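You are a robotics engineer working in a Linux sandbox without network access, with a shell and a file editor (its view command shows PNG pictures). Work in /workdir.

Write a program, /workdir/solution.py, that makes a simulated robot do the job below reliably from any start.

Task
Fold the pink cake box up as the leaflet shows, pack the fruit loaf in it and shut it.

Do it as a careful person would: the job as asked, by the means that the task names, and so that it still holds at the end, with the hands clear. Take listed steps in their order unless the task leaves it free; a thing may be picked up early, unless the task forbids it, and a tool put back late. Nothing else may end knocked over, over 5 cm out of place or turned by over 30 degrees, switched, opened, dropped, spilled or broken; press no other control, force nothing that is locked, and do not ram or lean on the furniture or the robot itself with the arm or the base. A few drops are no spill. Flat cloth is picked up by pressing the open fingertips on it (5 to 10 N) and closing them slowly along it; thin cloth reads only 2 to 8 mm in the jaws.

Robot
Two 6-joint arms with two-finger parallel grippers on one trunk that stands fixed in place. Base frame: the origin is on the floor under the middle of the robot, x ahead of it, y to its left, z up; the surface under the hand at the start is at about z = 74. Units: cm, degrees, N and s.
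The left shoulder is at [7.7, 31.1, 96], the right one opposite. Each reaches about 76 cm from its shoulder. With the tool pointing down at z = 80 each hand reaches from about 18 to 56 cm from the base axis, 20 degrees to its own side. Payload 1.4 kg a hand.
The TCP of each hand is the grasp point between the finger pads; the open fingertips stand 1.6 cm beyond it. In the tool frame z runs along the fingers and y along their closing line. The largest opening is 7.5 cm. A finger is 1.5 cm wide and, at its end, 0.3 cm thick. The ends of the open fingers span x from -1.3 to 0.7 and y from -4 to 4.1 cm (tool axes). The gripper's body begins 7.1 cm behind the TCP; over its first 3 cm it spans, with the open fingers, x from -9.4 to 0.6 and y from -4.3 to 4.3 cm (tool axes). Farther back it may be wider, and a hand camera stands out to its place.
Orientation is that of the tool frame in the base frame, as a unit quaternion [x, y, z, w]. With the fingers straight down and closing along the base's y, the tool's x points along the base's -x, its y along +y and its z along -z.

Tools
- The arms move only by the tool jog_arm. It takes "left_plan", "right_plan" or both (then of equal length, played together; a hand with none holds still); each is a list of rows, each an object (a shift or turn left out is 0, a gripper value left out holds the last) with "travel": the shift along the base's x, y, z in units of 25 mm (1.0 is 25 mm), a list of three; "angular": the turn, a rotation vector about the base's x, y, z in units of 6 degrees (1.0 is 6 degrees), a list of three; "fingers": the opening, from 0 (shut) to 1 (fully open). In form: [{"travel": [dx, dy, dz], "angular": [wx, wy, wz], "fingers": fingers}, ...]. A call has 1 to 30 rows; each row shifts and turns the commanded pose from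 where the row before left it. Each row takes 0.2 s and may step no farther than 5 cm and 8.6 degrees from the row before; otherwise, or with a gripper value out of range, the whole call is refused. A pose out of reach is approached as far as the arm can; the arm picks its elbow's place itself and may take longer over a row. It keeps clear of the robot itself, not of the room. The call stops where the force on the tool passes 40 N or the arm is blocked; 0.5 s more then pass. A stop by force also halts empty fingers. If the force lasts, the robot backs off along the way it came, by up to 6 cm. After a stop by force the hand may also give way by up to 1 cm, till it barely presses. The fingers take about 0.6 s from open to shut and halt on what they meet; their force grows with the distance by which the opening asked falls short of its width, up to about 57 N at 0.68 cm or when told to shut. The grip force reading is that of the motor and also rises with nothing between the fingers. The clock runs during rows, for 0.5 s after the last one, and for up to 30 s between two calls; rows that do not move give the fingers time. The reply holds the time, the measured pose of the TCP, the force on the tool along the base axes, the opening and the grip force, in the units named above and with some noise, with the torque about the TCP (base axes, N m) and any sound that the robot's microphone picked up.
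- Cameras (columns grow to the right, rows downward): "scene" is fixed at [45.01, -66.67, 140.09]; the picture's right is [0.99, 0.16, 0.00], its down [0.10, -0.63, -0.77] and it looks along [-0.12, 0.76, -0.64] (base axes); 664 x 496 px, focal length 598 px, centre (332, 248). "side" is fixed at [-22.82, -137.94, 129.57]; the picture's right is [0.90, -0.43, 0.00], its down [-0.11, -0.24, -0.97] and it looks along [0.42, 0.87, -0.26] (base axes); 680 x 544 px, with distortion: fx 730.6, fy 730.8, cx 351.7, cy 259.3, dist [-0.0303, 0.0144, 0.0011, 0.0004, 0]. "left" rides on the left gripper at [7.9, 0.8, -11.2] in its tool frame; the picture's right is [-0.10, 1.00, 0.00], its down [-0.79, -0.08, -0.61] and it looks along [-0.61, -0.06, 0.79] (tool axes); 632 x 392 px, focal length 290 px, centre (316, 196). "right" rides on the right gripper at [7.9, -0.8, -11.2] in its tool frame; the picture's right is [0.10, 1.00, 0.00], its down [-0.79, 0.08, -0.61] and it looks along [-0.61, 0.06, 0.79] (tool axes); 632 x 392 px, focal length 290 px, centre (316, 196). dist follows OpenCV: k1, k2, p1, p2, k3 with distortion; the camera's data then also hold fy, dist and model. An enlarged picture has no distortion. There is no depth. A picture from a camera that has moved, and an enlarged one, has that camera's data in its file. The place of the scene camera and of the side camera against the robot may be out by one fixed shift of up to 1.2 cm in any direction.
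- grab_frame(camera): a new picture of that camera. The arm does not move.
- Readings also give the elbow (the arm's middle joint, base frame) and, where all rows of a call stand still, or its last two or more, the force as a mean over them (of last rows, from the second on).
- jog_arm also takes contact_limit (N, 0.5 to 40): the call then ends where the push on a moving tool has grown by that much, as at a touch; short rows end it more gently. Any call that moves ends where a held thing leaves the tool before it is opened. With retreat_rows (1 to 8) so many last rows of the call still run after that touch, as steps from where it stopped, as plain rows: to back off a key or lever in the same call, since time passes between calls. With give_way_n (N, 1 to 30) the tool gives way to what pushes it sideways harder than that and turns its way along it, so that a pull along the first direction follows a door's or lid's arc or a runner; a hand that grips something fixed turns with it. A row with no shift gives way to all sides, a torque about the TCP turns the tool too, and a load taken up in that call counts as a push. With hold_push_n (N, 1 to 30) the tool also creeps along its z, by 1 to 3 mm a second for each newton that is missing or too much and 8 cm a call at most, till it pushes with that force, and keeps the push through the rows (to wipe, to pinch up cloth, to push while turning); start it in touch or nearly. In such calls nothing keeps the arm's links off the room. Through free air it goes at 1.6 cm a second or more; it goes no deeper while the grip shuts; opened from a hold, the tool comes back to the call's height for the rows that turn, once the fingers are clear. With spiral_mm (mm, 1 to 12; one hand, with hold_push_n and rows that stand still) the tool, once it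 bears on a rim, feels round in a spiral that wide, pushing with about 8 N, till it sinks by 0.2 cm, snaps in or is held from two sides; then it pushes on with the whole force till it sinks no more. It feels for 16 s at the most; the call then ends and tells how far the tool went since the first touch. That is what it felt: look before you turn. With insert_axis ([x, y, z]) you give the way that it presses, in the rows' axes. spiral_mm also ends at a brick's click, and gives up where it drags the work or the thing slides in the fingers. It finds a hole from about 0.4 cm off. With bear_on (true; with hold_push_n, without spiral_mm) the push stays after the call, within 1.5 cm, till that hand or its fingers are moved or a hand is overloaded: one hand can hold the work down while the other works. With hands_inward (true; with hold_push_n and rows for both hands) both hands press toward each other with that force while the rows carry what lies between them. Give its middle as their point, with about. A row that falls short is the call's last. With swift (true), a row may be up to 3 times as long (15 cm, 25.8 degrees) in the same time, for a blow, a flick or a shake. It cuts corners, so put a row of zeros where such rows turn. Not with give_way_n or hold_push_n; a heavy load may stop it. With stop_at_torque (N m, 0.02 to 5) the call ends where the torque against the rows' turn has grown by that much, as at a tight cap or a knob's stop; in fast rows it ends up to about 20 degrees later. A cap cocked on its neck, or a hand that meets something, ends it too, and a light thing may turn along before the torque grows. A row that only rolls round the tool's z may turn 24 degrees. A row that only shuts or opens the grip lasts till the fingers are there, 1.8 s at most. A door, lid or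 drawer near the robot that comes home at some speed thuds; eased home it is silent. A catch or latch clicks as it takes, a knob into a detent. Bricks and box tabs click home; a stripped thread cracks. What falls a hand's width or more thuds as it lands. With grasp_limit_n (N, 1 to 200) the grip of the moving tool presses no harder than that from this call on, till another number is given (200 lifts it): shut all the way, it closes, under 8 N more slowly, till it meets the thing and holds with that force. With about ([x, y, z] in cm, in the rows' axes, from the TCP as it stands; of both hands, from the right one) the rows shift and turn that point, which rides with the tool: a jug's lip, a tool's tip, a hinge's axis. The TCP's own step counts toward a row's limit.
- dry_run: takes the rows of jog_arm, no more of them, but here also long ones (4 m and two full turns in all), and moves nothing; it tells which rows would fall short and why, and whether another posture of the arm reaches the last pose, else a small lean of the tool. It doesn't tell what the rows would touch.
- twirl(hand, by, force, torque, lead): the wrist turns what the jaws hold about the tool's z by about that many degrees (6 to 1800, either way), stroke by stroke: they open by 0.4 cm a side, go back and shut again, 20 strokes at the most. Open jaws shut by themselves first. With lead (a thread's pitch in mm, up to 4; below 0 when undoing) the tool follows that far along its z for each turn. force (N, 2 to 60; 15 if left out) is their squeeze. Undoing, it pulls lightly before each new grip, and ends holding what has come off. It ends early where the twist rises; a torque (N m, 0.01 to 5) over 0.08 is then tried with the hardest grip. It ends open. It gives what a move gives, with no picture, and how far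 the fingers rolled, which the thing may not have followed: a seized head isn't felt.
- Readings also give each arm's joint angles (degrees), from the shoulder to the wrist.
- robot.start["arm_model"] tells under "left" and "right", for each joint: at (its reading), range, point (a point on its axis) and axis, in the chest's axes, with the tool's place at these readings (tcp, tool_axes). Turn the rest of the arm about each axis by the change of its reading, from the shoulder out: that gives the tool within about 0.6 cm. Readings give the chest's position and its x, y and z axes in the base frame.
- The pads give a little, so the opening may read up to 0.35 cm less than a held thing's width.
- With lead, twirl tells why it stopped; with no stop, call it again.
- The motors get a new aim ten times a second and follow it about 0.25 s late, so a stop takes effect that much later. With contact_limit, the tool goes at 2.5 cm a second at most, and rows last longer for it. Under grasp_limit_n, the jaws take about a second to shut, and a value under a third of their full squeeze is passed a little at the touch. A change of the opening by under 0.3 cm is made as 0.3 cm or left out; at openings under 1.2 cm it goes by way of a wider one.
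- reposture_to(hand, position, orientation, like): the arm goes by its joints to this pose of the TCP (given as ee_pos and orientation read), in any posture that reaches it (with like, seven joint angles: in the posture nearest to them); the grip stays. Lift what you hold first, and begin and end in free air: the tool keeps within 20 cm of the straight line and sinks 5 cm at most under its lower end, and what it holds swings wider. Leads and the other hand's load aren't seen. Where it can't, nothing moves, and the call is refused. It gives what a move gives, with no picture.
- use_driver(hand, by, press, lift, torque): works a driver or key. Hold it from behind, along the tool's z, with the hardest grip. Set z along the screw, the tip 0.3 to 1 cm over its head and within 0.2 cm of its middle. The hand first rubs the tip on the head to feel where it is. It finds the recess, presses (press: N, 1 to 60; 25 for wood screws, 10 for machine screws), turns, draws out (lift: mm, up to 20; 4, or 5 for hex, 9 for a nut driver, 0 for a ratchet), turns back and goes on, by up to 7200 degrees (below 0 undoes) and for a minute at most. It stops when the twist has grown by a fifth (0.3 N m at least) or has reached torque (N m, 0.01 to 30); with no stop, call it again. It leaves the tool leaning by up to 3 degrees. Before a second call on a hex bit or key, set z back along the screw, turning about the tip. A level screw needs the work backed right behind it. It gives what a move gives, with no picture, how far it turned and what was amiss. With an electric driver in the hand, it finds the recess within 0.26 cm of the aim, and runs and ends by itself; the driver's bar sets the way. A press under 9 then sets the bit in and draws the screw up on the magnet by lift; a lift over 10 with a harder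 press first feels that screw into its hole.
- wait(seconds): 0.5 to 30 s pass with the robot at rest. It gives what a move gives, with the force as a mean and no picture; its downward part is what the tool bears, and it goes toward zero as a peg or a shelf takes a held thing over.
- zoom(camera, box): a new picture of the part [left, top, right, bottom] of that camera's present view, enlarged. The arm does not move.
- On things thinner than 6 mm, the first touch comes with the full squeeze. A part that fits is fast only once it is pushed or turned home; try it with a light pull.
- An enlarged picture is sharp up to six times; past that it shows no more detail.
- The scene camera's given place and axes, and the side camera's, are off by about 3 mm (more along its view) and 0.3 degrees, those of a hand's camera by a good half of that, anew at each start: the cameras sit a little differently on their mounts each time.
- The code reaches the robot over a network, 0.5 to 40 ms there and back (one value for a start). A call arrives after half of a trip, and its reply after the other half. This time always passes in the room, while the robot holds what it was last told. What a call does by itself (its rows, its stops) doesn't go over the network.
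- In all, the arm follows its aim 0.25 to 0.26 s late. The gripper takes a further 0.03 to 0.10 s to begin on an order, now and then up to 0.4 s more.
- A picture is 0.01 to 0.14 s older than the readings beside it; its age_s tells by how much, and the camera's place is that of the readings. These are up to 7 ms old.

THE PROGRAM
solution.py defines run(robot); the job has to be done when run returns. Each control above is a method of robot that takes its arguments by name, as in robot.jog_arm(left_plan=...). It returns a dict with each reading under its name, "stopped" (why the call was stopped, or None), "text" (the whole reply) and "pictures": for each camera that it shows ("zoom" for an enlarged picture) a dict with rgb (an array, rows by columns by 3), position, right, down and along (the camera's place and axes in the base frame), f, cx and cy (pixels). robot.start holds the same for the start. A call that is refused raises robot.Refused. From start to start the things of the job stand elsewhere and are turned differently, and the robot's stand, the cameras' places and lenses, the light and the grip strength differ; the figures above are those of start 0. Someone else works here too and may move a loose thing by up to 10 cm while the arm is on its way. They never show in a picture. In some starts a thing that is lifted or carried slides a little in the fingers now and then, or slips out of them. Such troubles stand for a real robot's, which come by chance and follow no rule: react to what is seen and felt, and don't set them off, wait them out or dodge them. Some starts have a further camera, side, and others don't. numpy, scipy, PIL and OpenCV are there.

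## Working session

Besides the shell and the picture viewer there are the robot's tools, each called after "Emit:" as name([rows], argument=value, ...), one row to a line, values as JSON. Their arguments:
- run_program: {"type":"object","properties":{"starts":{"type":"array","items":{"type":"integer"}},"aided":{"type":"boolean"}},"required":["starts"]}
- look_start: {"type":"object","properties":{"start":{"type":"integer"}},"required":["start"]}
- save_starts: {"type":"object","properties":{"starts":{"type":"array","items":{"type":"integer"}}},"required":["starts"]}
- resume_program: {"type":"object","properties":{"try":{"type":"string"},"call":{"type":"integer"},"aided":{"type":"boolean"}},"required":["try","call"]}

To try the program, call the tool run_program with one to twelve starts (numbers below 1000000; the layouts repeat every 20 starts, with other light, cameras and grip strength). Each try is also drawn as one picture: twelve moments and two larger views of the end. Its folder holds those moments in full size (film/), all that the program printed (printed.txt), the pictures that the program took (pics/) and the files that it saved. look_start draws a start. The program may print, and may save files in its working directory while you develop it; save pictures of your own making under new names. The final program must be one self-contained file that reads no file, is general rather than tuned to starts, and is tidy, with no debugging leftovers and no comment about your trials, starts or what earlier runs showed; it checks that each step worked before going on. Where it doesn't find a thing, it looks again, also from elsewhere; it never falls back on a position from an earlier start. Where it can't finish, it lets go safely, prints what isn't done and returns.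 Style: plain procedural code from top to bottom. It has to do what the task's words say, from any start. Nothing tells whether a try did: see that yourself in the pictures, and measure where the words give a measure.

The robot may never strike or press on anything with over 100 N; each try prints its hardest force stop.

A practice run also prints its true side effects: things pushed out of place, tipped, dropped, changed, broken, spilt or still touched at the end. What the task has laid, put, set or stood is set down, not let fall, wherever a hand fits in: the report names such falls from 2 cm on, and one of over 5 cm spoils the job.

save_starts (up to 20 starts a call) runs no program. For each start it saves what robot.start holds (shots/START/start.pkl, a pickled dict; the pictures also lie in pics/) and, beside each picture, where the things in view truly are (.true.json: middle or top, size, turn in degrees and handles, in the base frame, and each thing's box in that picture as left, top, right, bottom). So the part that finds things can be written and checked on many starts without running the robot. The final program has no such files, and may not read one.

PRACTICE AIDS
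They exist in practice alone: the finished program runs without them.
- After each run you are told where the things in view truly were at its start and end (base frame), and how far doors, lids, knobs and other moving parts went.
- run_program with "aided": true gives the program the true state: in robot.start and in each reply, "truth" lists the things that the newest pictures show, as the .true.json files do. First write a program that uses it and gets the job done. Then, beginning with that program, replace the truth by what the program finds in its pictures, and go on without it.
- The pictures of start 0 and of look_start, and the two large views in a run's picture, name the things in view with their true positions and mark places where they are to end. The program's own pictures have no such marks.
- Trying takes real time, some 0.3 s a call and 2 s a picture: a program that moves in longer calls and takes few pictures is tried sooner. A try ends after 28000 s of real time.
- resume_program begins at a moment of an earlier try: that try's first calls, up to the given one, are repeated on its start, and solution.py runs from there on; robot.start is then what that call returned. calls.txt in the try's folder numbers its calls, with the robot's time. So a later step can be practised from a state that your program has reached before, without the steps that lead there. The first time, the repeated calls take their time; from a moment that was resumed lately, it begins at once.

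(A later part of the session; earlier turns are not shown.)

View /workdir/runs/116_start130/film.png

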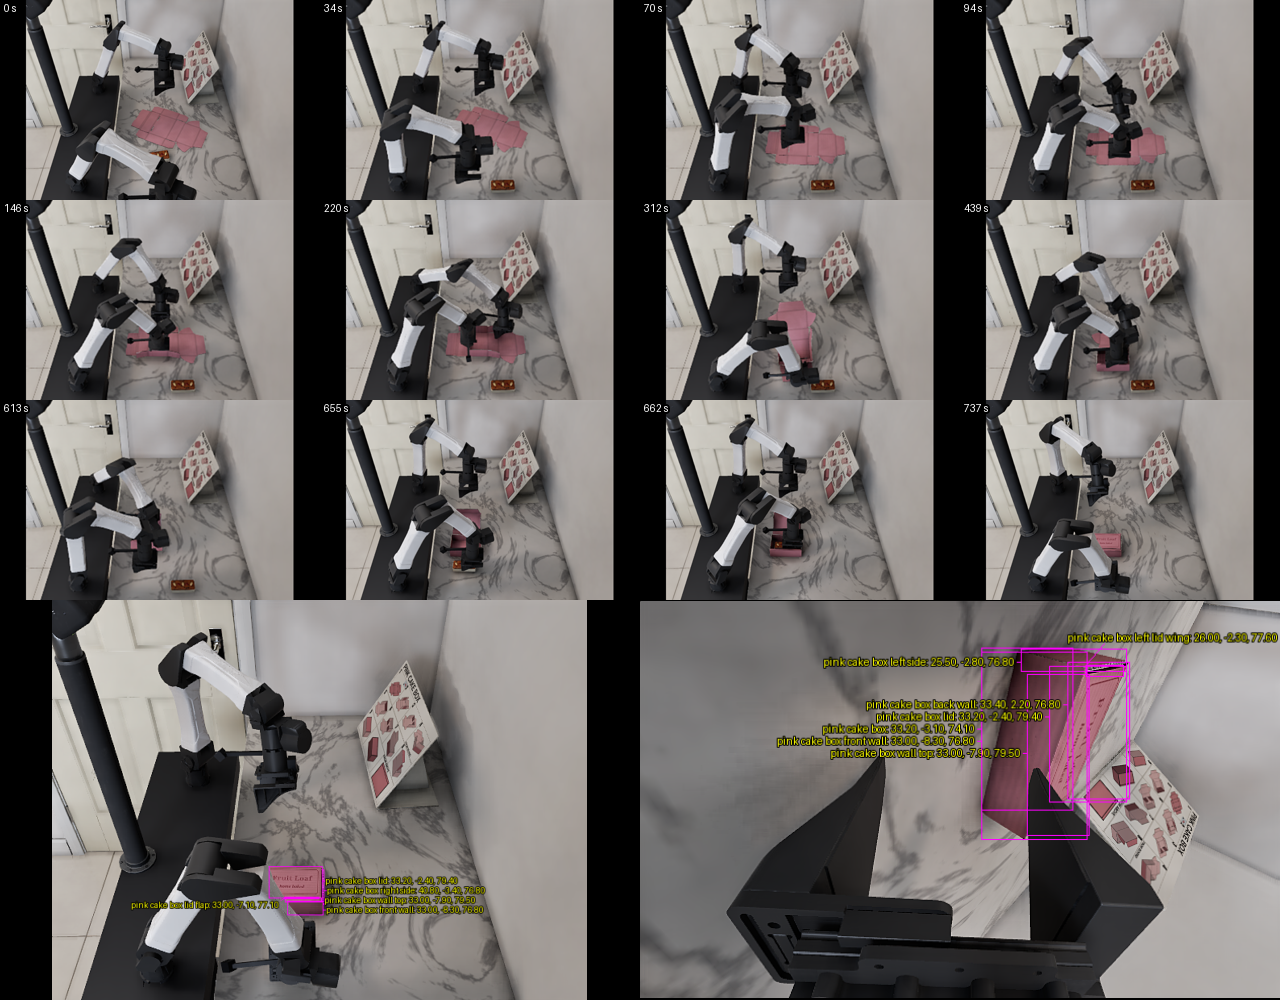

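Emit:
run_program(starts=[142,143,144,145,146,147,148,149])

```text
start 142: the program ran to its end; ended at 745 s after 458 calls; force stops 0; side effects: none; picture: runs/117_start142/film.png
truly, at the start (base frame, cm): pink cake box middle [42.2, 16.2, 74.1], turned -52.0 degrees; fruit loaf middle [34.4, -3.3, 75.5], turned -133.0 degrees; pink cake box inside top [42.4, 16.3, 74.3], turned -52.0 degrees; pink cake box left side middle [35.9, 24.3, 74.1], turned to -0.0 degrees (shut 90.0, open 0.0); pink cake box left front ear middle [29.8, 19.5, 74.1], turned to -0.0 degrees (shut 90.0, open 0.0); pink cake box inner wall middle [31.4, 7.7, 74.1], turned to -0.0 degrees (shut 90.0, open 0.0); pink cake box left back ear middle [42.0, 29.1, 74.1], turned to 0.0 degrees (shut 90.0, open 0.0); pink cake box front wall middle [36.1, 11.4, 74.1], turned to -0.0 degrees (shut 90.0, open 0.0); pink cake box wall top middle [33.7, 9.5, 74.1], turned to -0.0 degrees (shut 90.0, open 0.0); pink cake box right front ear middle [42.5, 3.3, 74.1], turned to -0.0 degrees (shut 90.0, open 0.0); pink cake box back wall middle [48.4, 21.0, 74.1], turned to -0.0 degrees (shut 90.0, open 0.0); pink cake box left lid wing middle [48.8, 32.7, 74.1], turned to 0.0 degrees (shut 90.0, open 0.0); pink cake box lid middle [54.1, 25.5, 74.1], turned to -0.0 degrees (shut 90.0, open 0.0); pink cake box right side middle [48.6, 8.1, 74.1], turned to -0.0 degrees (shut 90.0, open 0.0); pink cake box right back ear middle [54.7, 12.9, 74.1], turned to 0.0 degrees (shut 90.0, open 0.0); pink cake box right lid wing middle [59.9, 18.6, 74.1], turned to 0.0 degrees (shut 90.0, open 0.0)
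truly, at the end (base frame, cm): pink cake box middle [31.8, -1.4, 74.1], turned -3.0 degrees; fruit loaf middle [31.8, -1.3, 75.8], turned 177.0 degrees; pink cake box wall top middle [31.5, -6.3, 79.5], turned to 87.6 degrees (shut 90.0, open 0.0); pink cake box front wall middle [31.5, -6.6, 76.8], turned to 89.5 degrees (shut 90.0, open 0.0); pink cake box inner wall middle [31.5, -5.9, 76.9], turned to 91.6 degrees (shut 90.0, open 0.0); pink cake box lid flap middle [31.5, -5.4, 77.1], turned to 86.3 degrees (shut 90.0, open 0.0); pink cake box left side middle [24.1, -1.0, 76.8], turned to 89.8 degrees (shut 90.0, open 0.0); pink cake box lid middle [31.8, -0.7, 79.4], turned to 93.5 degrees (shut 90.0, open 0.0); pink cake box left lid wing middle [24.6, -0.5, 77.6], turned to 90.8 degrees (shut 90.0, open 0.0); pink cake box right side middle [39.4, -1.9, 76.8], turned to 89.8 degrees (shut 90.0, open 0.0); pink cake box left back ear middle [27.3, 3.7, 76.8], turned to 89.5 degrees (shut 90.0, open 0.0); pink cake box right lid wing middle [39.0, -1.3, 77.6], turned to 90.8 degrees (shut 90.0, open 0.0); pink cake box back wall middle [32.1, 3.8, 76.8], turned to 87.7 degrees (shut 90.0, open 0.0); pink cake box right back ear middle [36.8, 3.1, 76.8], turned to 89.5 degrees (shut 90.0, open 0.0)
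truly, parts that move: pink cake box left side turns from 90 (shut) to 0 (open) degrees: -0 at the start, -0 to 144.3 on the way, 89.8 at the end; pink cake box left front ear turns from 90 (shut) to 0 (open) degrees: -0 at the start, -22.4 to 149 on the way, 89.6 at the end; pink cake box inner wall turns from 90 (shut) to 0 (open) degrees: -0 at the start, -0 to 108.3 on the way, 91.6 at the end; pink cake box left back ear turns from 90 (shut) to 0 (open) degrees: 0 at the start, -22.4 to 153.7 on the way, 89.5 at the end; pink cake box front wall turns from 90 (shut) to 0 (open) degrees: -0 at the start, -1.4 to 90.6 on the way, 89.5 at the end; pink cake box wall top turns from 90 (shut) to 0 (open) degrees: -0 at the start, -0 to 97.6 on the way, 87.6 at the end; pink cake box right front ear turns from 90 (shut) to 0 (open) degrees: -0 at the start, -27.6 to 149.7 on the way, 89.6 at the end; pink cake box back wall turns from 90 (shut) to 0 (open) degrees: -0 at the start, -0.6 to 90.5 on the way, 87.7 at the end
The box is folded, packed and shut.

start 143: the program ran to its end; ended at 747 s after 470 calls; force stops 0; side effects: none; picture: runs/117_start143/film.png
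truly, at the start (base frame, cm): pink cake box middle [32.2, 19.6, 74.1], turned -97.0 degrees; fruit loaf middle [32.7, -8.4, 75.5], turned 124.0 degrees; pink cake box inside top [32.3, 19.6, 74.3], turned -97.0 degrees; pink cake box left side middle [33.3, 29.8, 74.1], turned to -0.0 degrees (shut 90.0, open 0.0); pink cake box left front ear middle [25.6, 30.7, 74.1], turned to -0.0 degrees (shut 90.0, open 0.0); pink cake box front wall middle [24.4, 20.5, 74.1], turned to -0.0 degrees (shut 90.0, open 0.0); pink cake box wall top middle [21.4, 20.8, 74.1], turned to -0.0 degrees (shut 90.0, open 0.0); pink cake box left back ear middle [41.0, 28.9, 74.1], turned to 0.0 degrees (shut 90.0, open 0.0); pink cake box right side middle [31.0, 9.3, 74.1], turned to -0.0 degrees (shut 90.0, open 0.0); pink cake box inner wall middle [18.5, 21.2, 74.1], turned to -0.0 degrees (shut 90.0, open 0.0); pink cake box right front ear middle [23.3, 10.2, 74.1], turned to -0.0 degrees (shut 90.0, open 0.0); pink cake box back wall middle [39.9, 18.7, 74.1], turned to -0.0 degrees (shut 90.0, open 0.0); pink cake box right back ear middle [38.7, 8.5, 74.1], turned to 0.0 degrees (shut 90.0, open 0.0); pink cake box left lid wing middle [48.4, 26.8, 74.1], turned to 0.0 degrees (shut 90.0, open 0.0); pink cake box lid middle [47.2, 17.9, 74.1], turned to -0.0 degrees (shut 90.0, open 0.0); pink cake box right lid wing middle [46.4, 8.9, 74.1], turned to 0.0 degrees (shut 90.0, open 0.0)
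truly, at the end (base frame, cm): pink cake box middle [33.6, -2.1, 74.1], turned -3.0 degrees; fruit loaf middle [33.7, -2.3, 75.8], turned -3.0 degrees; pink cake box front wall middle [33.3, -7.3, 76.8], turned to 89.5 degrees (shut 90.0, open 0.0); pink cake box wall top middle [33.4, -7.0, 79.4], turned to 90.8 degrees (shut 90.0, open 0.0); pink cake box inner wall middle [33.4, -6.6, 76.8], turned to 89.4 degrees (shut 90.0, open 0.0); pink cake box lid flap middle [33.4, -6.2, 76.7], turned to 83.2 degrees (shut 90.0, open 0.0); pink cake box left side middle [26.0, -1.7, 76.8], turned to 90.0 degrees (shut 90.0, open 0.0); pink cake box lid middle [33.7, -1.4, 79.2], turned to 95.5 degrees (shut 90.0, open 0.0); pink cake box left lid wing middle [26.5, -1.2, 77.4], turned to 90.7 degrees (shut 90.0, open 0.0); pink cake box right side middle [41.3, -2.5, 76.8], turned to 90.0 degrees (shut 90.0, open 0.0); pink cake box left back ear middle [29.2, 3.0, 76.8], turned to 89.5 degrees (shut 90.0, open 0.0); pink cake box right lid wing middle [40.8, -1.9, 77.4], turned to 91.1 degrees (shut 90.0, open 0.0); pink cake box back wall middle [33.9, 3.1, 76.8], turned to 87.8 degrees (shut 90.0, open 0.0); pink cake box right back ear middle [38.6, 2.5, 76.8], turned to 89.5 degrees (shut 90.0, open 0.0)
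truly, parts that move: pink cake box left side turns from 90 (shut) to 0 (open) degrees: -0 at the start, -0 to 145.9 on the way, 90 at the end; pink cake box left front ear turns from 90 (shut) to 0 (open) degrees: -0 at the start, -27 to 146.7 on the way, 89.6 at the end; pink cake box front wall turns from 90 (shut) to 0 (open) degrees: -0 at the start, -0.2 to 90.5 on the way, 89.5 at the end; pink cake box wall top turns from 90 (shut) to 0 (open) degrees: -0 at the start, -0 to 97.6 on the way, 90.8 at the end; pink cake box left back ear turns from 90 (shut) to 0 (open) degrees: 0 at the start, -27 to 152.5 on the way, 89.5 at the end; pink cake box right side turns from 90 (shut) to 0 (open) degrees: -0 at the start, -0 to 146.1 on the way, 90 at the end; pink cake box inner wall turns from 90 (shut) to 0 (open) degrees: -0 at the start, -0 to 110.1 on the way, 89.4 at the end; pink cake box right front ear turns from 90 (shut) to 0 (open) degrees: -0 at the start, -27.4 to 147 on the way, 89.6 at the end
The box is folded, packed and shut.

start 144: the program ran to its end; ended at 834 s after 519 calls; force stops 1, the hardest at 40 N; side effects: none; picture: runs/117_start144/film.png
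truly, at the start (base frame, cm): pink cake box middle [46.2, 22.1, 74.1], turned 177.0 degrees; fruit loaf middle [47.2, -13.1, 75.5], turned -115.0 degrees; pink cake box inside top [46.2, 21.9, 74.3], turned 177.0 degrees; pink cake box right side middle [35.9, 22.7, 74.1], turned to -0.0 degrees (shut 90.0, open 0.0); pink cake box right back ear middle [35.5, 14.9, 74.1], turned to 0.0 degrees (shut 90.0, open 0.0); pink cake box right front ear middle [36.4, 30.4, 74.1], turned to -0.0 degrees (shut 90.0, open 0.0); pink cake box right lid wing middle [36.3, 7.3, 74.1], turned to 0.0 degrees (shut 90.0, open 0.0); pink cake box back wall middle [45.7, 14.3, 74.1], turned to -0.0 degrees (shut 90.0, open 0.0); pink cake box front wall middle [46.7, 29.9, 74.1], turned to -0.0 degrees (shut 90.0, open 0.0); pink cake box lid flap middle [44.9, 0.1, 74.1], turned to -0.0 degrees (shut 90.0, open 0.0); pink cake box wall top middle [46.9, 32.9, 74.1], turned to -0.0 degrees (shut 90.0, open 0.0); pink cake box inner wall middle [47.0, 35.8, 74.1], turned to 0.0 degrees (shut 90.0, open 0.0); pink cake box lid middle [45.3, 7.0, 74.1], turned to -0.0 degrees (shut 90.0, open 0.0); pink cake box left side middle [56.5, 21.5, 74.1], turned to -0.0 degrees (shut 90.0, open 0.0); pink cake box left back ear middle [56.0, 13.7, 74.1], turned to 0.0 degrees (shut 90.0, open 0.0); pink cake box left front ear middle [57.0, 29.2, 74.1], turned to -0.0 degrees (shut 90.0, open 0.0)
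truly, at the end (base frame, cm): pink cake box middle [33.4, 13.1, 74.1], turned -3.0 degrees; fruit loaf middle [49.8, -25.1, 79.5], turned 0.0 degrees; pink cake box inside top [33.4, 13.3, 74.3], turned -3.0 degrees; pink cake box lid flap middle [34.3, 28.8, 85.7], turned to 66.2 degrees (shut 90.0, open 0.0); pink cake box left lid wing middle [26.9, 25.3, 82.1], turned to 92.4 degrees (shut 90.0, open 0.0); pink cake box lid middle [34.1, 25.9, 80.6], turned to 0.5 degrees (shut 90.0, open 0.0); pink cake box right lid wing middle [41.2, 24.6, 82.1], turned to 91.9 degrees (shut 90.0, open 0.0); pink cake box left back ear middle [28.9, 17.9, 76.8], turned to 95.2 degrees (shut 90.0, open 0.0); pink cake box back wall middle [33.8, 20.3, 75.9], turned to 39.8 degrees (shut 90.0, open 0.0); pink cake box right back ear middle [38.4, 17.7, 76.8], turned to 91.0 degrees (shut 90.0, open 0.0); pink cake box left side middle [25.8, 13.5, 76.8], turned to 89.9 degrees (shut 90.0, open 0.0); pink cake box wall top middle [33.2, 8.3, 79.5], turned to 88.5 degrees (shut 90.0, open 0.0); pink cake box right side middle [41.1, 12.7, 76.8], turned to 89.9 degrees (shut 90.0, open 0.0); pink cake box inner wall middle [33.2, 8.7, 76.8], turned to 90.7 degrees (shut 90.0, open 0.0); pink cake box front wall middle [33.2, 8.0, 76.8], turned to 89.5 degrees (shut 90.0, open 0.0)
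truly, parts that move: pink cake box right side turns from 90 (shut) to 0 (open) degrees: -0 at the start, -0 to 145.3 on the way, 89.9 at the end; pink cake box right back ear turns from 90 (shut) to 0 (open) degrees: 0 at the start, -25.1 to 153.6 on the way, 91 at the end; pink cake box right front ear turns from 90 (shut) to 0 (open) degrees: -0 at the start, -25.2 to 148.1 on the way, 89.6 at the end; pink cake box right lid wing turns from 90 (shut) to 0 (open) degrees: 0 at the start, 0 to 156.3 on the way, 91.9 at the end; pink cake box back wall turns from 90 (shut) to 0 (open) degrees: -0 at the start, -0.9 to 90.5 on the way, 39.8 at the end; pink cake box front wall turns from 90 (shut) to 0 (open) degrees: -0 at the start, -1.5 to 90.6 on the way, 89.5 at the end; pink cake box lid flap turns from 90 (shut) to 0 (open) degrees: -0 at the start, -17.9 to 113.3 on the way, 66.2 at the end; pink cake box wall top turns from 90 (shut) to 0 (open) degrees: -0 at the start, -0.1 to 97.4 on the way, 88.5 at the end
Could not pack the loaf: the right hand does not reach [33.  12.9 85.1]. Not done: pack the loaf, shut the lid.

start 145: the program ran to its end; ended at 713 s after 448 calls; force stops 0; side effects: none; picture: runs/117_start145/film.png
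truly, at the start (base frame, cm): pink cake box middle [46.1, 16.9, 74.1], turned -83.0 degrees; fruit loaf middle [52.4, -9.2, 75.5], turned -76.0 degrees; pink cake box inside top [46.2, 16.9, 74.3], turned -83.0 degrees; pink cake box wall top middle [35.3, 15.7, 74.1], turned to -0.0 degrees (shut 90.0, open 0.0); pink cake box inner wall middle [32.4, 15.3, 74.1], turned to 0.0 degrees (shut 90.0, open 0.0); pink cake box front wall middle [38.3, 16.0, 74.1], turned to -0.0 degrees (shut 90.0, open 0.0); pink cake box left front ear middle [37.2, 26.2, 74.1], turned to -0.0 degrees (shut 90.0, open 0.0); pink cake box left side middle [44.9, 27.2, 74.1], turned to -0.0 degrees (shut 90.0, open 0.0); pink cake box right front ear middle [39.6, 5.8, 74.1], turned to -0.0 degrees (shut 90.0, open 0.0); pink cake box right side middle [47.3, 6.7, 74.1], turned to -0.0 degrees (shut 90.0, open 0.0); pink cake box left back ear middle [52.6, 28.1, 74.1], turned to 0.0 degrees (shut 90.0, open 0.0); pink cake box back wall middle [53.8, 17.8, 74.1], turned to -0.0 degrees (shut 90.0, open 0.0); pink cake box right back ear middle [55.0, 7.6, 74.1], turned to 0.0 degrees (shut 90.0, open 0.0); pink cake box lid middle [61.1, 18.7, 74.1], turned to -0.0 degrees (shut 90.0, open 0.0); pink cake box left lid wing middle [60.3, 27.7, 74.1], turned to 0.0 degrees (shut 90.0, open 0.0); pink cake box right lid wing middle [62.4, 9.8, 74.1], turned to 0.0 degrees (shut 90.0, open 0.0)
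truly, at the end (base frame, cm): pink cake box middle [32.6, -2.1, 74.1], turned -4.0 degrees; fruit loaf middle [32.5, -2.0, 75.8], turned 176.0 degrees; pink cake box front wall middle [32.3, -7.3, 76.8], turned to 89.5 degrees (shut 90.0, open 0.0); pink cake box wall top middle [32.3, -6.9, 79.4], turned to 91.1 degrees (shut 90.0, open 0.0); pink cake box inner wall middle [32.3, -6.6, 76.8], turned to 88.1 degrees (shut 90.0, open 0.0); pink cake box lid flap middle [32.4, -6.1, 76.9], turned to 85.2 degrees (shut 90.0, open 0.0); pink cake box left side middle [25.0, -1.6, 76.8], turned to 89.9 degrees (shut 90.0, open 0.0); pink cake box lid middle [32.7, -1.4, 79.3], turned to 94.6 degrees (shut 90.0, open 0.0); pink cake box left lid wing middle [25.5, -1.1, 77.5], turned to 89.0 degrees (shut 90.0, open 0.0); pink cake box right side middle [40.3, -2.6, 76.8], turned to 89.9 degrees (shut 90.0, open 0.0); pink cake box right lid wing middle [39.8, -2.0, 77.5], turned to 91.6 degrees (shut 90.0, open 0.0); pink cake box left back ear middle [28.2, 3.0, 76.8], turned to 89.8 degrees (shut 90.0, open 0.0); pink cake box back wall middle [33.0, 3.1, 76.8], turned to 87.8 degrees (shut 90.0, open 0.0); pink cake box right back ear middle [37.7, 2.4, 76.8], turned to 89.5 degrees (shut 90.0, open 0.0)
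truly, parts that move: pink cake box wall top turns from 90 (shut) to 0 (open) degrees: -0 at the start, -0 to 98 on the way, 91.1 at the end; pink cake box inner wall turns from 90 (shut) to 0 (open) degrees: 0 at the start, 0 to 108.3 on the way, 88.1 at the end; pink cake box front wall turns from 90 (shut) to 0 (open) degrees: -0 at the start, -0.3 to 91.3 on the way, 89.5 at the end; pink cake box left front ear turns from 90 (shut) to 0 (open) degrees: -0 at the start, -20.6 to 148.9 on the way, 89.6 at the end; pink cake box left side turns from 90 (shut) to 0 (open) degrees: -0 at the start, -0 to 143.6 on the way, 89.9 at the end; pink cake box right front ear turns from 90 (shut) to 0 (open) degrees: -0 at the start, -25.9 to 147.2 on the way, 89.6 at the end; pink cake box right side turns from 90 (shut) to 0 (open) degrees: -0 at the start, -0 to 145.6 on the way, 89.9 at the end; pink cake box left back ear turns from 90 (shut) to 0 (open) degrees: 0 at the start, -20.6 to 158.7 on the way, 89.8 at the end
The box is folded, packed and shut.

start 146: the program ran to its end; ended at 726 s after 447 calls; force stops 0; side effects: none; picture: runs/117_start146/film.png
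truly, at the start (base frame, cm): pink cake box middle [38.0, 15.2, 74.1], turned -89.0 degrees; fruit loaf middle [38.8, -6.2, 75.5], turned -116.0 degrees; pink cake box inside top [38.2, 15.2, 74.3], turned -89.0 degrees; pink cake box left front ear middle [30.0, 25.3, 74.1], turned to -0.0 degrees (shut 90.0, open 0.0); pink cake box left side middle [37.7, 25.5, 74.1], turned to -0.0 degrees (shut 90.0, open 0.0); pink cake box front wall middle [30.2, 15.0, 74.1], turned to -0.0 degrees (shut 90.0, open 0.0); pink cake box wall top middle [27.2, 14.9, 74.1], turned to -0.0 degrees (shut 90.0, open 0.0); pink cake box inner wall middle [24.2, 14.8, 74.1], turned to -0.0 degrees (shut 90.0, open 0.0); pink cake box left back ear middle [45.5, 25.7, 74.1], turned to 0.0 degrees (shut 90.0, open 0.0); pink cake box back wall middle [45.8, 15.4, 74.1], turned to -0.0 degrees (shut 90.0, open 0.0); pink cake box right front ear middle [30.5, 4.7, 74.1], turned to -0.0 degrees (shut 90.0, open 0.0); pink cake box right side middle [38.2, 4.9, 74.1], turned to -0.0 degrees (shut 90.0, open 0.0); pink cake box left lid wing middle [53.1, 24.6, 74.1], turned to 0.0 degrees (shut 90.0, open 0.0); pink cake box lid middle [53.1, 15.6, 74.1], turned to -0.0 degrees (shut 90.0, open 0.0); pink cake box right back ear middle [46.0, 5.1, 74.1], turned to 0.0 degrees (shut 90.0, open 0.0); pink cake box right lid wing middle [53.6, 6.6, 74.1], turned to 0.0 degrees (shut 90.0, open 0.0)
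truly, at the end (base frame, cm): pink cake box middle [33.3, -0.8, 74.1], turned -4.0 degrees; fruit loaf middle [32.9, -1.0, 75.8], turned 177.0 degrees; pink cake box front wall middle [32.9, -6.0, 76.8], turned to 89.5 degrees (shut 90.0, open 0.0); pink cake box wall top middle [32.9, -5.7, 79.5], turned to 86.8 degrees (shut 90.0, open 0.0); pink cake box inner wall middle [33.0, -5.3, 76.9], turned to 92.4 degrees (shut 90.0, open 0.0); pink cake box lid flap middle [33.0, -4.8, 77.1], turned to 86.3 degrees (shut 90.0, open 0.0); pink cake box left side middle [25.6, -0.3, 76.8], turned to 89.9 degrees (shut 90.0, open 0.0); pink cake box lid middle [33.3, -0.1, 79.4], turned to 93.5 degrees (shut 90.0, open 0.0); pink cake box left lid wing middle [26.1, 0.2, 77.6], turned to 89.8 degrees (shut 90.0, open 0.0); pink cake box left back ear middle [28.9, 4.3, 76.8], turned to 89.5 degrees (shut 90.0, open 0.0); pink cake box right side middle [40.9, -1.3, 76.8], turned to 89.7 degrees (shut 90.0, open 0.0); pink cake box back wall middle [33.6, 4.4, 76.8], turned to 87.7 degrees (shut 90.0, open 0.0); pink cake box right lid wing middle [40.5, -0.8, 77.6], turned to 90.7 degrees (shut 90.0, open 0.0)
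truly, parts that move: pink cake box left front ear turns from 90 (shut) to 0 (open) degrees: -0 at the start, -25.2 to 145.1 on the way, 89.6 at the end; pink cake box left side turns from 90 (shut) to 0 (open) degrees: -0 at the start, -0 to 145.3 on the way, 89.9 at the end; pink cake box front wall turns from 90 (shut) to 0 (open) degrees: -0 at the start, -0.4 to 90.6 on the way, 89.5 at the end; pink cake box wall top turns from 90 (shut) to 0 (open) degrees: -0 at the start, -0 to 97.6 on the way, 86.8 at the end; pink cake box inner wall turns from 90 (shut) to 0 (open) degrees: -0 at the start, -0 to 108.7 on the way, 92.4 at the end; pink cake box left back ear turns from 90 (shut) to 0 (open) degrees: 0 at the start, -25.1 to 154.1 on the way, 89.5 at the end; pink cake box back wall turns from 90 (shut) to 0 (open) degrees: -0 at the start, -0.2 to 90.5 on the way, 87.7 at the end; pink cake box right front ear turns from 90 (shut) to 0 (open) degrees: -0 at the start, -26 to 147.9 on the way, 89.6 at the end
The box is folded, packed and shut.

start 147: the program ran to its end; ended at 681 s after 429 calls; force stops 0; side effects: none; picture: runs/117_start147/film.png
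truly, at the start (base frame, cm): pink cake box middle [41.9, 6.2, 74.1], turned -88.0 degrees; fruit loaf middle [43.1, -11.9, 75.5], turned 178.0 degrees; pink cake box inside top [42.0, 6.2, 74.3], turned -88.0 degrees; pink cake box left front ear middle [33.7, 16.1, 74.1], turned to -0.0 degrees (shut 90.0, open 0.0); pink cake box left side middle [41.4, 16.5, 74.1], turned to -0.0 degrees (shut 90.0, open 0.0); pink cake box right front ear middle [34.6, -4.5, 74.1], turned to -0.0 degrees (shut 90.0, open 0.0); pink cake box front wall middle [34.0, 5.8, 74.1], turned to -0.0 degrees (shut 90.0, open 0.0); pink cake box wall top middle [31.1, 5.7, 74.1], turned to -0.0 degrees (shut 90.0, open 0.0); pink cake box right side middle [42.3, -4.1, 74.1], turned to -0.0 degrees (shut 90.0, open 0.0); pink cake box left back ear middle [49.2, 16.8, 74.1], turned to 0.0 degrees (shut 90.0, open 0.0); pink cake box inner wall middle [28.1, 5.6, 74.1], turned to 0.0 degrees (shut 90.0, open 0.0); pink cake box back wall middle [49.7, 6.5, 74.1], turned to -0.0 degrees (shut 90.0, open 0.0); pink cake box right back ear middle [50.1, -3.8, 74.1], turned to 0.0 degrees (shut 90.0, open 0.0); pink cake box left lid wing middle [56.8, 15.8, 74.1], turned to 0.0 degrees (shut 90.0, open 0.0); pink cake box lid middle [57.0, 6.8, 74.1], turned to -0.0 degrees (shut 90.0, open 0.0); pink cake box right lid wing middle [57.6, -2.2, 74.1], turned to 0.0 degrees (shut 90.0, open 0.0)
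truly, at the end (base frame, cm): pink cake box middle [32.6, -1.5, 74.1], turned -3.0 degrees; fruit loaf middle [32.3, -1.5, 75.8], turned 177.0 degrees; pink cake box front wall middle [32.3, -6.7, 76.8], turned to 89.5 degrees (shut 90.0, open 0.0); pink cake box wall top middle [32.4, -6.3, 79.5], turned to 89.9 degrees (shut 90.0, open 0.0); pink cake box inner wall middle [32.4, -6.0, 76.8], turned to 89.4 degrees (shut 90.0, open 0.0); pink cake box lid flap middle [32.4, -5.5, 77.1], turned to 86.3 degrees (shut 90.0, open 0.0); pink cake box left side middle [25.0, -1.1, 76.8], turned to 89.9 degrees (shut 90.0, open 0.0); pink cake box lid middle [32.7, -0.8, 79.4], turned to 93.4 degrees (shut 90.0, open 0.0); pink cake box left lid wing middle [25.5, -0.6, 77.6], turned to 90.6 degrees (shut 90.0, open 0.0); pink cake box left back ear middle [28.2, 3.6, 76.8], turned to 89.5 degrees (shut 90.0, open 0.0); pink cake box right side middle [40.3, -1.9, 76.8], turned to 89.7 degrees (shut 90.0, open 0.0); pink cake box right lid wing middle [39.8, -1.4, 77.6], turned to 90.6 degrees (shut 90.0, open 0.0); pink cake box back wall middle [32.9, 3.8, 76.8], turned to 87.7 degrees (shut 90.0, open 0.0); pink cake box right back ear middle [37.6, 3.1, 76.8], turned to 89.5 degrees (shut 90.0, open 0.0)
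truly, parts that move: pink cake box left front ear turns from 90 (shut) to 0 (open) degrees: -0 at the start, -24.2 to 145.8 on the way, 89.6 at the end; pink cake box left side turns from 90 (shut) to 0 (open) degrees: -0 at the start, -0 to 144.9 on the way, 89.9 at the end; pink cake box right front ear turns from 90 (shut) to 0 (open) degrees: -0 at the start, -27.9 to 149.2 on the way, 89.6 at the end; pink cake box front wall turns from 90 (shut) to 0 (open) degrees: -0 at the start, -0.4 to 90.6 on the way, 89.5 at the end; pink cake box wall top turns from 90 (shut) to 0 (open) degrees: -0 at the start, -0 to 97.7 on the way, 89.9 at the end; pink cake box right side turns from 90 (shut) to 0 (open) degrees: -0 at the start, -0 to 146.8 on the way, 89.7 at the end; pink cake box left back ear turns from 90 (shut) to 0 (open) degrees: 0 at the start, -24.2 to 157.3 on the way, 89.5 at the end; pink cake box inner wall turns from 90 (shut) to 0 (open) degrees: 0 at the start, 0 to 107.5 on the way, 89.4 at the end
The box is folded, packed and shut.

start 148: the program ran to its end; ended at 785 s after 492 calls; force stops 0; side effects: none; picture: runs/117_start148/film.png
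truly, at the start (base frame, cm): pink cake box middle [31.9, 8.3, 74.1], turned -175.0 degrees; fruit loaf middle [30.1, -27.4, 75.5], turned 171.0 degrees; pink cake box inside top [31.9, 8.1, 74.3], turned -175.0 degrees; pink cake box front wall middle [31.2, 16.1, 74.1], turned to -0.0 degrees (shut 90.0, open 0.0); pink cake box wall top middle [30.9, 19.0, 74.1], turned to -0.0 degrees (shut 90.0, open 0.0); pink cake box right side middle [21.6, 7.3, 74.1], turned to -0.0 degrees (shut 90.0, open 0.0); pink cake box right front ear middle [20.9, 15.0, 74.1], turned to -0.0 degrees (shut 90.0, open 0.0); pink cake box back wall middle [32.6, 0.5, 74.1], turned to -0.0 degrees (shut 90.0, open 0.0); pink cake box inner wall middle [30.6, 22.0, 74.1], turned to 0.0 degrees (shut 90.0, open 0.0); pink cake box left side middle [42.2, 9.2, 74.1], turned to -0.0 degrees (shut 90.0, open 0.0); pink cake box left front ear middle [41.4, 16.9, 74.1], turned to -0.0 degrees (shut 90.0, open 0.0); pink cake box lid flap middle [33.9, -13.6, 74.1], turned to -0.0 degrees (shut 90.0, open 0.0); pink cake box right back ear middle [22.4, -0.4, 74.1], turned to 0.0 degrees (shut 90.0, open 0.0); pink cake box lid middle [33.3, -6.8, 74.1], turned to -0.0 degrees (shut 90.0, open 0.0); pink cake box right lid wing middle [24.4, -7.9, 74.1], turned to 0.0 degrees (shut 90.0, open 0.0); pink cake box left back ear middle [42.9, 1.5, 74.1], turned to 0.0 degrees (shut 90.0, open 0.0)
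truly, at the end (base frame, cm): pink cake box middle [33.0, -1.7, 74.1], turned -3.0 degrees; fruit loaf middle [33.1, -1.6, 75.8], turned 177.0 degrees; pink cake box wall top middle [32.8, -6.6, 79.5], turned to 88.9 degrees (shut 90.0, open 0.0); pink cake box front wall middle [32.8, -6.9, 76.8], turned to 89.5 degrees (shut 90.0, open 0.0); pink cake box inner wall middle [32.8, -6.2, 76.8], turned to 90.4 degrees (shut 90.0, open 0.0); pink cake box lid flap middle [32.8, -5.7, 77.1], turned to 86.3 degrees (shut 90.0, open 0.0); pink cake box left side middle [25.4, -1.4, 76.8], turned to 89.9 degrees (shut 90.0, open 0.0); pink cake box left lid wing middle [25.9, -0.9, 77.6], turned to 90.7 degrees (shut 90.0, open 0.0); pink cake box lid middle [33.1, -1.0, 79.4], turned to 93.4 degrees (shut 90.0, open 0.0); pink cake box right side middle [40.7, -2.1, 76.8], turned to 89.9 degrees (shut 90.0, open 0.0); pink cake box right lid wing middle [40.2, -1.5, 77.6], turned to 90.3 degrees (shut 90.0, open 0.0); pink cake box left back ear middle [28.5, 3.3, 76.8], turned to 89.5 degrees (shut 90.0, open 0.0); pink cake box back wall middle [33.3, 3.5, 76.8], turned to 87.7 degrees (shut 90.0, open 0.0); pink cake box right back ear middle [38.0, 2.9, 76.8], turned to 89.5 degrees (shut 90.0, open 0.0)
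truly, parts that move: pink cake box front wall turns from 90 (shut) to 0 (open) degrees: -0 at the start, -3.1 to 90.6 on the way, 89.5 at the end; pink cake box wall top turns from 90 (shut) to 0 (open) degrees: -0 at the start, -0.1 to 97.6 on the way, 88.9 at the end; pink cake box right side turns from 90 (shut) to 0 (open) degrees: -0 at the start, -0 to 146.9 on the way, 89.9 at the end; pink cake box right front ear turns from 90 (shut) to 0 (open) degrees: -0 at the start, -27.9 to 149.8 on the way, 89.6 at the end; pink cake box back wall turns from 90 (shut) to 0 (open) degrees: -0 at the start, -0.3 to 90.5 on the way, 87.7 at the end; pink cake box inner wall turns from 90 (shut) to 0 (open) degrees: 0 at the start, 0 to 106.7 on the way, 90.4 at the end; pink cake box left side turns from 90 (shut) to 0 (open) degrees: -0 at the start, -0 to 145.1 on the way, 89.9 at the end; pink cake box left front ear turns from 90 (shut) to 0 (open) degrees: -0 at the start, -24.6 to 146.1 on the way, 89.6 at the end
The box is folded, packed and shut.

start 149: the program ran to its end; ended at 788 s after 484 calls; force stops 0; side effects: none; picture: runs/117_start149/film.png
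truly, at the start (base frame, cm): pink cake box middle [38.6, 9.2, 74.1], turned 171.0 degrees; fruit loaf middle [41.7, -29.3, 75.5], turned -64.0 degrees; pink cake box inside top [38.5, 9.1, 74.3], turned 171.0 degrees; pink cake box right side middle [28.4, 10.8, 74.1], turned to -0.0 degrees (shut 90.0, open 0.0); pink cake box right back ear middle [27.2, 3.1, 74.1], turned to 0.0 degrees (shut 90.0, open 0.0); pink cake box right front ear middle [29.5, 18.5, 74.1], turned to -0.0 degrees (shut 90.0, open 0.0); pink cake box back wall middle [37.4, 1.5, 74.1], turned to -0.0 degrees (shut 90.0, open 0.0); pink cake box right lid wing middle [27.3, -4.6, 74.1], turned to 0.0 degrees (shut 90.0, open 0.0); pink cake box lid flap middle [35.2, -12.5, 74.1], turned to -0.0 degrees (shut 90.0, open 0.0); pink cake box front wall middle [39.7, 17.0, 74.1], turned to -0.0 degrees (shut 90.0, open 0.0); pink cake box wall top middle [40.2, 19.9, 74.1], turned to -0.0 degrees (shut 90.0, open 0.0); pink cake box lid middle [36.3, -5.7, 74.1], turned to -0.0 degrees (shut 90.0, open 0.0); pink cake box inner wall middle [40.6, 22.8, 74.1], turned to 0.0 degrees (shut 90.0, open 0.0); pink cake box left side middle [48.8, 7.7, 74.1], turned to -0.0 degrees (shut 90.0, open 0.0); pink cake box left back ear middle [47.6, 0.0, 74.1], turned to 0.0 degrees (shut 90.0, open 0.0); pink cake box left lid wing middle [45.1, -7.3, 74.1], turned to 0.0 degrees (shut 90.0, open 0.0)
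truly, at the end (base frame, cm): pink cake box middle [34.0, -2.0, 74.1], turned -4.0 degrees; fruit loaf middle [34.1, -1.8, 75.8], turned -3.0 degrees; pink cake box wall top middle [33.7, -6.9, 79.5], turned to 84.2 degrees (shut 90.0, open 0.0); pink cake box front wall middle [33.7, -7.2, 76.8], turned to 89.5 degrees (shut 90.0, open 0.0); pink cake box inner wall middle [33.7, -6.5, 76.9], turned to 95.0 degrees (shut 90.0, open 0.0); pink cake box lid flap middle [33.8, -6.0, 77.1], turned to 86.3 degrees (shut 90.0, open 0.0); pink cake box left side middle [26.4, -1.5, 76.8], turned to 89.9 degrees (shut 90.0, open 0.0); pink cake box lid middle [34.1, -1.3, 79.4], turned to 93.5 degrees (shut 90.0, open 0.0); pink cake box left lid wing middle [26.9, -1.0, 77.6], turned to 90.5 degrees (shut 90.0, open 0.0); pink cake box right side middle [41.7, -2.5, 76.8], turned to 89.7 degrees (shut 90.0, open 0.0); pink cake box right lid wing middle [41.2, -2.0, 77.6], turned to 91.9 degrees (shut 90.0, open 0.0); pink cake box left back ear middle [29.6, 3.1, 76.8], turned to 89.5 degrees (shut 90.0, open 0.0); pink cake box back wall middle [34.4, 3.2, 76.8], turned to 87.7 degrees (shut 90.0, open 0.0)
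truly, parts that move: pink cake box right side turns from 90 (shut) to 0 (open) degrees: -0 at the start, -0 to 145.9 on the way, 89.7 at the end; pink cake box right back ear turns from 90 (shut) to 0 (open) degrees: 0 at the start, -26.8 to 153.4 on the way, 89.5 at the end; pink cake box right front ear turns from 90 (shut) to 0 (open) degrees: -0 at the start, -26.8 to 149.3 on the way, 89.6 at the end; pink cake box back wall turns from 90 (shut) to 0 (open) degrees: -0 at the start, -0.7 to 90.5 on the way, 87.7 at the end; pink cake box right lid wing turns from 90 (shut) to 0 (open) degrees: 0 at the start, 0 to 157.8 on the way, 91.9 at the end; pink cake box lid flap turns from 90 (shut) to 0 (open) degrees: -0 at the start, -17.5 to 112.9 on the way, 86.3 at the end; pink cake box front wall turns from 90 (shut) to 0 (open) degrees: -0 at the start, -0 to 90.6 on the way, 89.5 at the end; pink cake box wall top turns from 90 (shut) to 0 (open) degrees: -0 at the start, -0.1 to 97.6 on the way, 84.2 at the end
The box is folded, packed and shut.
```

View /workdir/runs/117_start144/film.png

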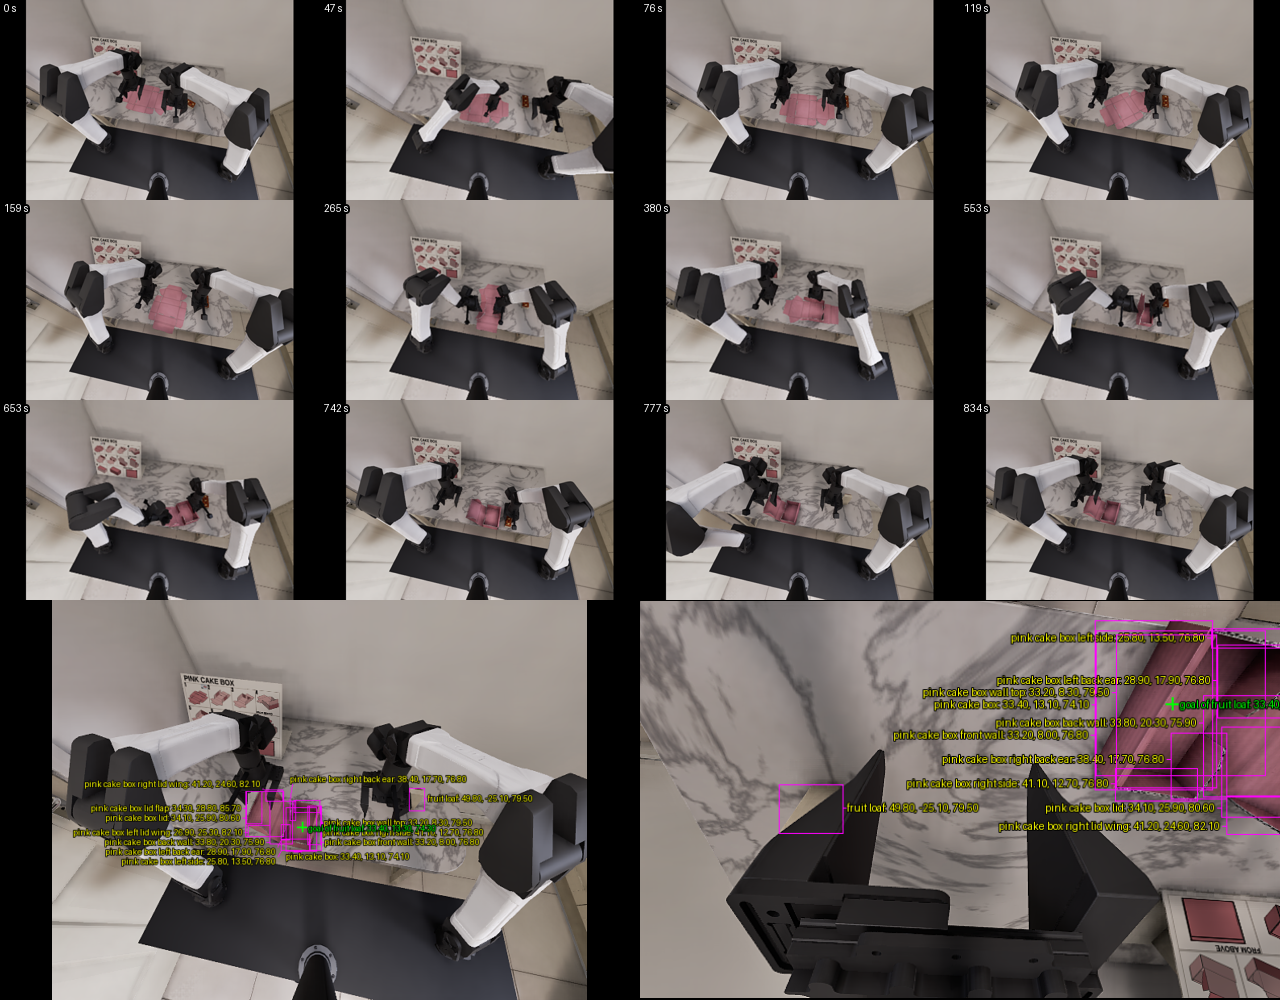

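```bash
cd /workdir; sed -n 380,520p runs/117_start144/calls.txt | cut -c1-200
```

```text
380 670.6 s jog_arm
381 673.8 s jog_arm
382 674.7 s jog_arm
383 674.7 s grab_frame
384 675.8 s jog_arm
385 678.1 s jog_arm
386 679.5 s jog_arm
387 679.5 s grab_frame
388 679.5 s grab_frame
389 681.6 s jog_arm
390 683.4 s jog_arm
391 684.1 s jog_arm
392 685.5 s jog_arm
393 688.0 s jog_arm
394 692.4 s jog_arm
395 700.9 s wait
396 703.3 s jog_arm
397 704.0 s jog_arm
398 705.3 s jog_arm
399 706.9 s jog_arm
400 708.0 s jog_arm
401 710.0 s jog_arm
402 710.9 s jog_arm
403 713.0 s jog_arm
404 713.1 s grab_frame
405 713.1 s grab_frame
406 715.5 s jog_arm
407 717.5 s jog_arm
408 718.6 s jog_arm
409 718.6 s grab_frame
410 718.7 s grab_frame
411 718.7 s grab_frame
412 719.7 s jog_arm
413 722.3 s jog_arm
414 723.2 s jog_arm
415 724.1 s jog_arm
416 725.1 s jog_arm
417 726.0 s jog_arm
418 726.0 s grab_frame
419 727.6 s jog_arm
420 727.6 s grab_frame
421 728.9 s jog_arm
422 728.9 s grab_frame
423 730.1 s jog_arm
424 731.0 s jog_arm
425 731.9 s jog_arm
426 732.9 s jog_arm
427 736.8 s jog_arm
428 738.0 s jog_arm
429 738.0 s grab_frame
430 738.0 s grab_frame
431 738.1 s grab_frame
432 738.1 s grab_frame
433 742.2 s jog_arm
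434 742.2 s grab_frame
435 742.3 s grab_frame
436 742.3 s grab_frame
437 742.4 s grab_frame
438 745.8 s jog_arm
439 745.8 s grab_frame
440 745.9 s grab_frame
441 746.0 s grab_frame
442 746.0 s grab_frame
443 750.2 s jog_arm
444 750.2 s grab_frame
445 750.3 s grab_frame
446 750.4 s grab_frame
447 750.4 s grab_frame
448 758.4 s jog_arm
449 761.0 s jog_arm
450 763.1 s jog_arm
451 763.8 s jog_arm
452 765.4 s jog_arm
453 766.5 s jog_arm
454 767.2 s reposture_to
455 768.4 s jog_arm
456 769.5 s jog_arm
457 770.8 s jog_arm
458 771.6 s reposture_to
459 772.7 s jog_arm
460 775.2 s jog_arm
461 776.6 s jog_arm
462 776.6 s grab_frame
463 776.6 s grab_frame
464 776.7 s grab_frame
465 776.7 s grab_frame
466 779.9 s jog_arm
467 781.5 s jog_arm
468 782.6 s jog_arm
469 783.4 s jog_arm
470 784.7 s jog_arm
471 786.0 s jog_arm
472 786.8 s reposture_to
473 787.9 s jog_arm
474 788.6 s reposture_to
475 789.6 s jog_arm
476 791.1 s jog_arm
477 792.5 s jog_arm
478 792.5 s grab_frame
479 792.5 s grab_frame
480 792.6 s grab_frame
481 792.6 s grab_frame
482 795.8 s jog_arm
483 797.5 s jog_arm
484 798.6 s jog_arm
485 800.0 s jog_arm
486 801.1 s jog_arm
487 801.9 s reposture_to
488 803.0 s jog_arm
489 803.8 s reposture_to
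490 804.7 s jog_arm
491 806.2 s jog_arm
492 807.6 s jog_arm
493 807.6 s grab_frame
494 807.7 s grab_frame
495 807.7 s grab_frame
496 807.8 s grab_frame
497 811.0 s jog_arm
498 812.6 s jog_arm
499 813.7 s jog_arm
500 815.1 s jog_arm
501 816.2 s jog_arm
502 817.0 s reposture_to
503 818.1 s jog_arm
504 818.9 s reposture_to
505 819.8 s jog_arm
506 821.3 s jog_arm
507 822.7 s jog_arm
508 822.7 s grab_frame
509 822.8 s grab_frame
510 822.8 s grab_frame
511 822.9 s grab_frame
512 826.1 s jog_arm
513 827.6 s jog_arm
514 828.8 s jog_arm
515 830.1 s jog_arm
516 831.3 s jog_arm
517 832.0 s reposture_to
518 833.2 s jog_arm
519 833.9 s reposture_to
```

```bash
cd /workdir && wc -l src/*.py && grep -n "^def " src/task.py src/move.py src/find.py src/est.py src/see.py
```

```text
  130 src/dev.py
  177 src/est.py
  144 src/find.py
   91 src/kin.py
   96 src/model.py
  243 src/move.py
  109 src/see.py
  787 src/task.py
 1777 total
src/task.py:13:def other(hand):
src/task.py:17:def named(part, s):
src/task.py:21:def cos(deg):
src/task.py:25:def sin(deg):
src/task.py:29:def require(fact, trouble):
src/task.py:34:def opening(hand):
src/task.py:38:def sided(s, point, facing, lean=0.0, toward=0.0, **options):
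src/task.py:45:def over(x, y, z, facing=180.0, lean=0.0, toward=0.0):
src/task.py:50:def aside(hand):
src/task.py:54:def pinch_card(hand, what):
src/task.py:59:def press(hand, T, force):
src/task.py:65:def let_go(hand, dz):
src/task.py:71:def is_at(place, slack=1.0):
src/task.py:75:def find_box(views=(), **ranges):
src/task.py:87:def along_table(hand, track):
src/task.py:98:def drag(tracks, force=11.0):
src/task.py:113:def place_blank():
src/task.py:140:def slide_held(hand, *stops):
src/task.py:150:def carry_by_side(s, *stops):
src/task.py:166:def on_wall(z):
src/task.py:171:def hold_front(place=None):
src/task.py:188:def leave_front():
src/task.py:195:def survey(**ranges):
src/task.py:200:def ready_for_sides():
src/task.py:206:def holding_base(s, z):
src/task.py:210:def lift_side(s, hand, holder):
src/task.py:233:def fold_side(s):
src/task.py:261:def fold_front_ear(s):
src/task.py:295:def turn_to_front():
src/task.py:301:def pusher(y, z, width=0.0, lean=40.0):
src/task.py:306:def tipped(deg):
src/task.py:311:def crease_front():
src/task.py:330:def roll_front():
src/task.py:359:def lock_front():
src/task.py:385:def fold_front():
src/task.py:394:def fold_back_ear(s):
src/task.py:416:def above_lid():
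src/task.py:420:def survey_lid(**ranges):
src/task.py:425:def raise_back():
src/task.py:448:def fold_wing(s):
src/task.py:475:def fold_flap():
src/task.py:503:def on_lid(back, lid, y, z, slant, finger, tilt):
src/task.py:510:def on_flap(back, lid, flap, r, tilt, slant=90.0):
src/task.py:517:def watching():
src/task.py:522:def shut_lid():
src/task.py:580:def find_loaf():
src/task.py:592:def loaf_frame(x, y, yaw, z=0.0):
src/task.py:596:def take_loaf(x, y, yaw):
src/task.py:626:def holding_loaf():
src/task.py:631:def put_loaf(T, width):
src/task.py:639:def lift_loaf_over(T):
src/task.py:645:def put_loaf_back():
src/task.py:650:def park_loaf():
src/task.py:662:def loaf_is_in():
src/task.py:671:def box_has_moved():
src/task.py:679:def pack_loaf():
src/task.py:712:def clear_hands():
src/task.py:728:def attempt(action, *arguments, **options):
src/task.py:736:def begin():
src/task.py:765:def do_step(action, arguments, ranges):
src/task.py:778:def run(robot):
src/move.py:13:def start_motion(robot):
src/move.py:22:def joints(hand):
src/move.py:26:def take_over(hand):
src/move.py:33:def anchor(hand):
src/move.py:40:def strain(hand, q, force, ref):
src/move.py:47:def solve(hand, T, q):
src/move.py:59:def between(A, B, t):
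src/move.py:64:def rows_between(hand, start, end, count=None):
src/move.py:72:def send(commands, widths, **options):
src/move.py:107:def follow(goals, widths=None, strains=None, free=False, rest=1, **options):
src/move.py:130:def move(paths, speed=12.0, width=None, push=None, ref=TIP, **options):
src/move.py:157:def settle(*hands, within=0.1):
src/move.py:177:def grip(rest=3, **widths):
src/move.py:188:def swing(hand, x, y):
src/move.py:194:def posture(hand, T):
src/move.py:203:def reaches(hand, *poses):
src/move.py:207:def travel(targets, height=8.0, width=None, speed=18.0):
src/move.py:226:def wait(seconds):
src/move.py:230:def hand_at(point, facing, lean=0.0, toward=0.0, ref=TIP, frame=None):
src/move.py:237:def raised(T, dz):
src/move.py:241:def tip(hand, ref=TIP):
src/find.py:9:def wrap(deg):
src/find.py:13:def tally(views, x):
src/find.py:25:def agreement(views, x):
src/find.py:30:def likeness(views, x):
src/find.py:41:def scan_crease(views, name, angles):
src/find.py:50:def table_map(view):
src/find.py:58:def shadow(view, x, half=56):
src/find.py:68:def likely_places(views):
src/find.py:84:def fit_creases(views, spans, ranges):
src/find.py:98:def locate_box(views, **ranges):
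src/find.py:114:def look(*cameras, **ranges):
src/find.py:124:def on_plane(view, pixels, z):
src/find.py:131:def see_loaf(view, height=0.0):
src/est.py:13:def start_estimate():
src/est.py:20:def loosen(box=(0, 0), **creases):
src/est.py:29:def expect(spread, **creases):
src/est.py:38:def box(x=None):
src/est.py:42:def frames(x=None):
src/est.py:47:def angle(name):
src/est.py:51:def error_basis(hand, q):
src/est.py:57:def nudged(T, e):
src/est.py:61:def tool(hand):
src/est.py:67:def place_camera(view, x):
src/est.py:83:def view_of(name, pic):
src/est.py:94:def observe(H, residual, noise):
src/est.py:101:def calibrate_mount(hand, pic):
src/est.py:122:def fit(views, x, spans):
src/est.py:165:def grab(name, around=None, radius=17):
src/see.py:5:def make_view(pic):
src/see.py:20:def inside(poly, Q, margin):
src/see.py:28:def covered(F, eye, X, own, margin=-0.1):
src/see.py:43:def visible_outline(view, F):
src/see.py:65:def profiles(image, u, n, offsets):
src/see.py:71:def match_outline(view, F, reach):
src/see.py:94:def descends(name, root):
src/see.py:101:def render(view, F, shrink=1):
```

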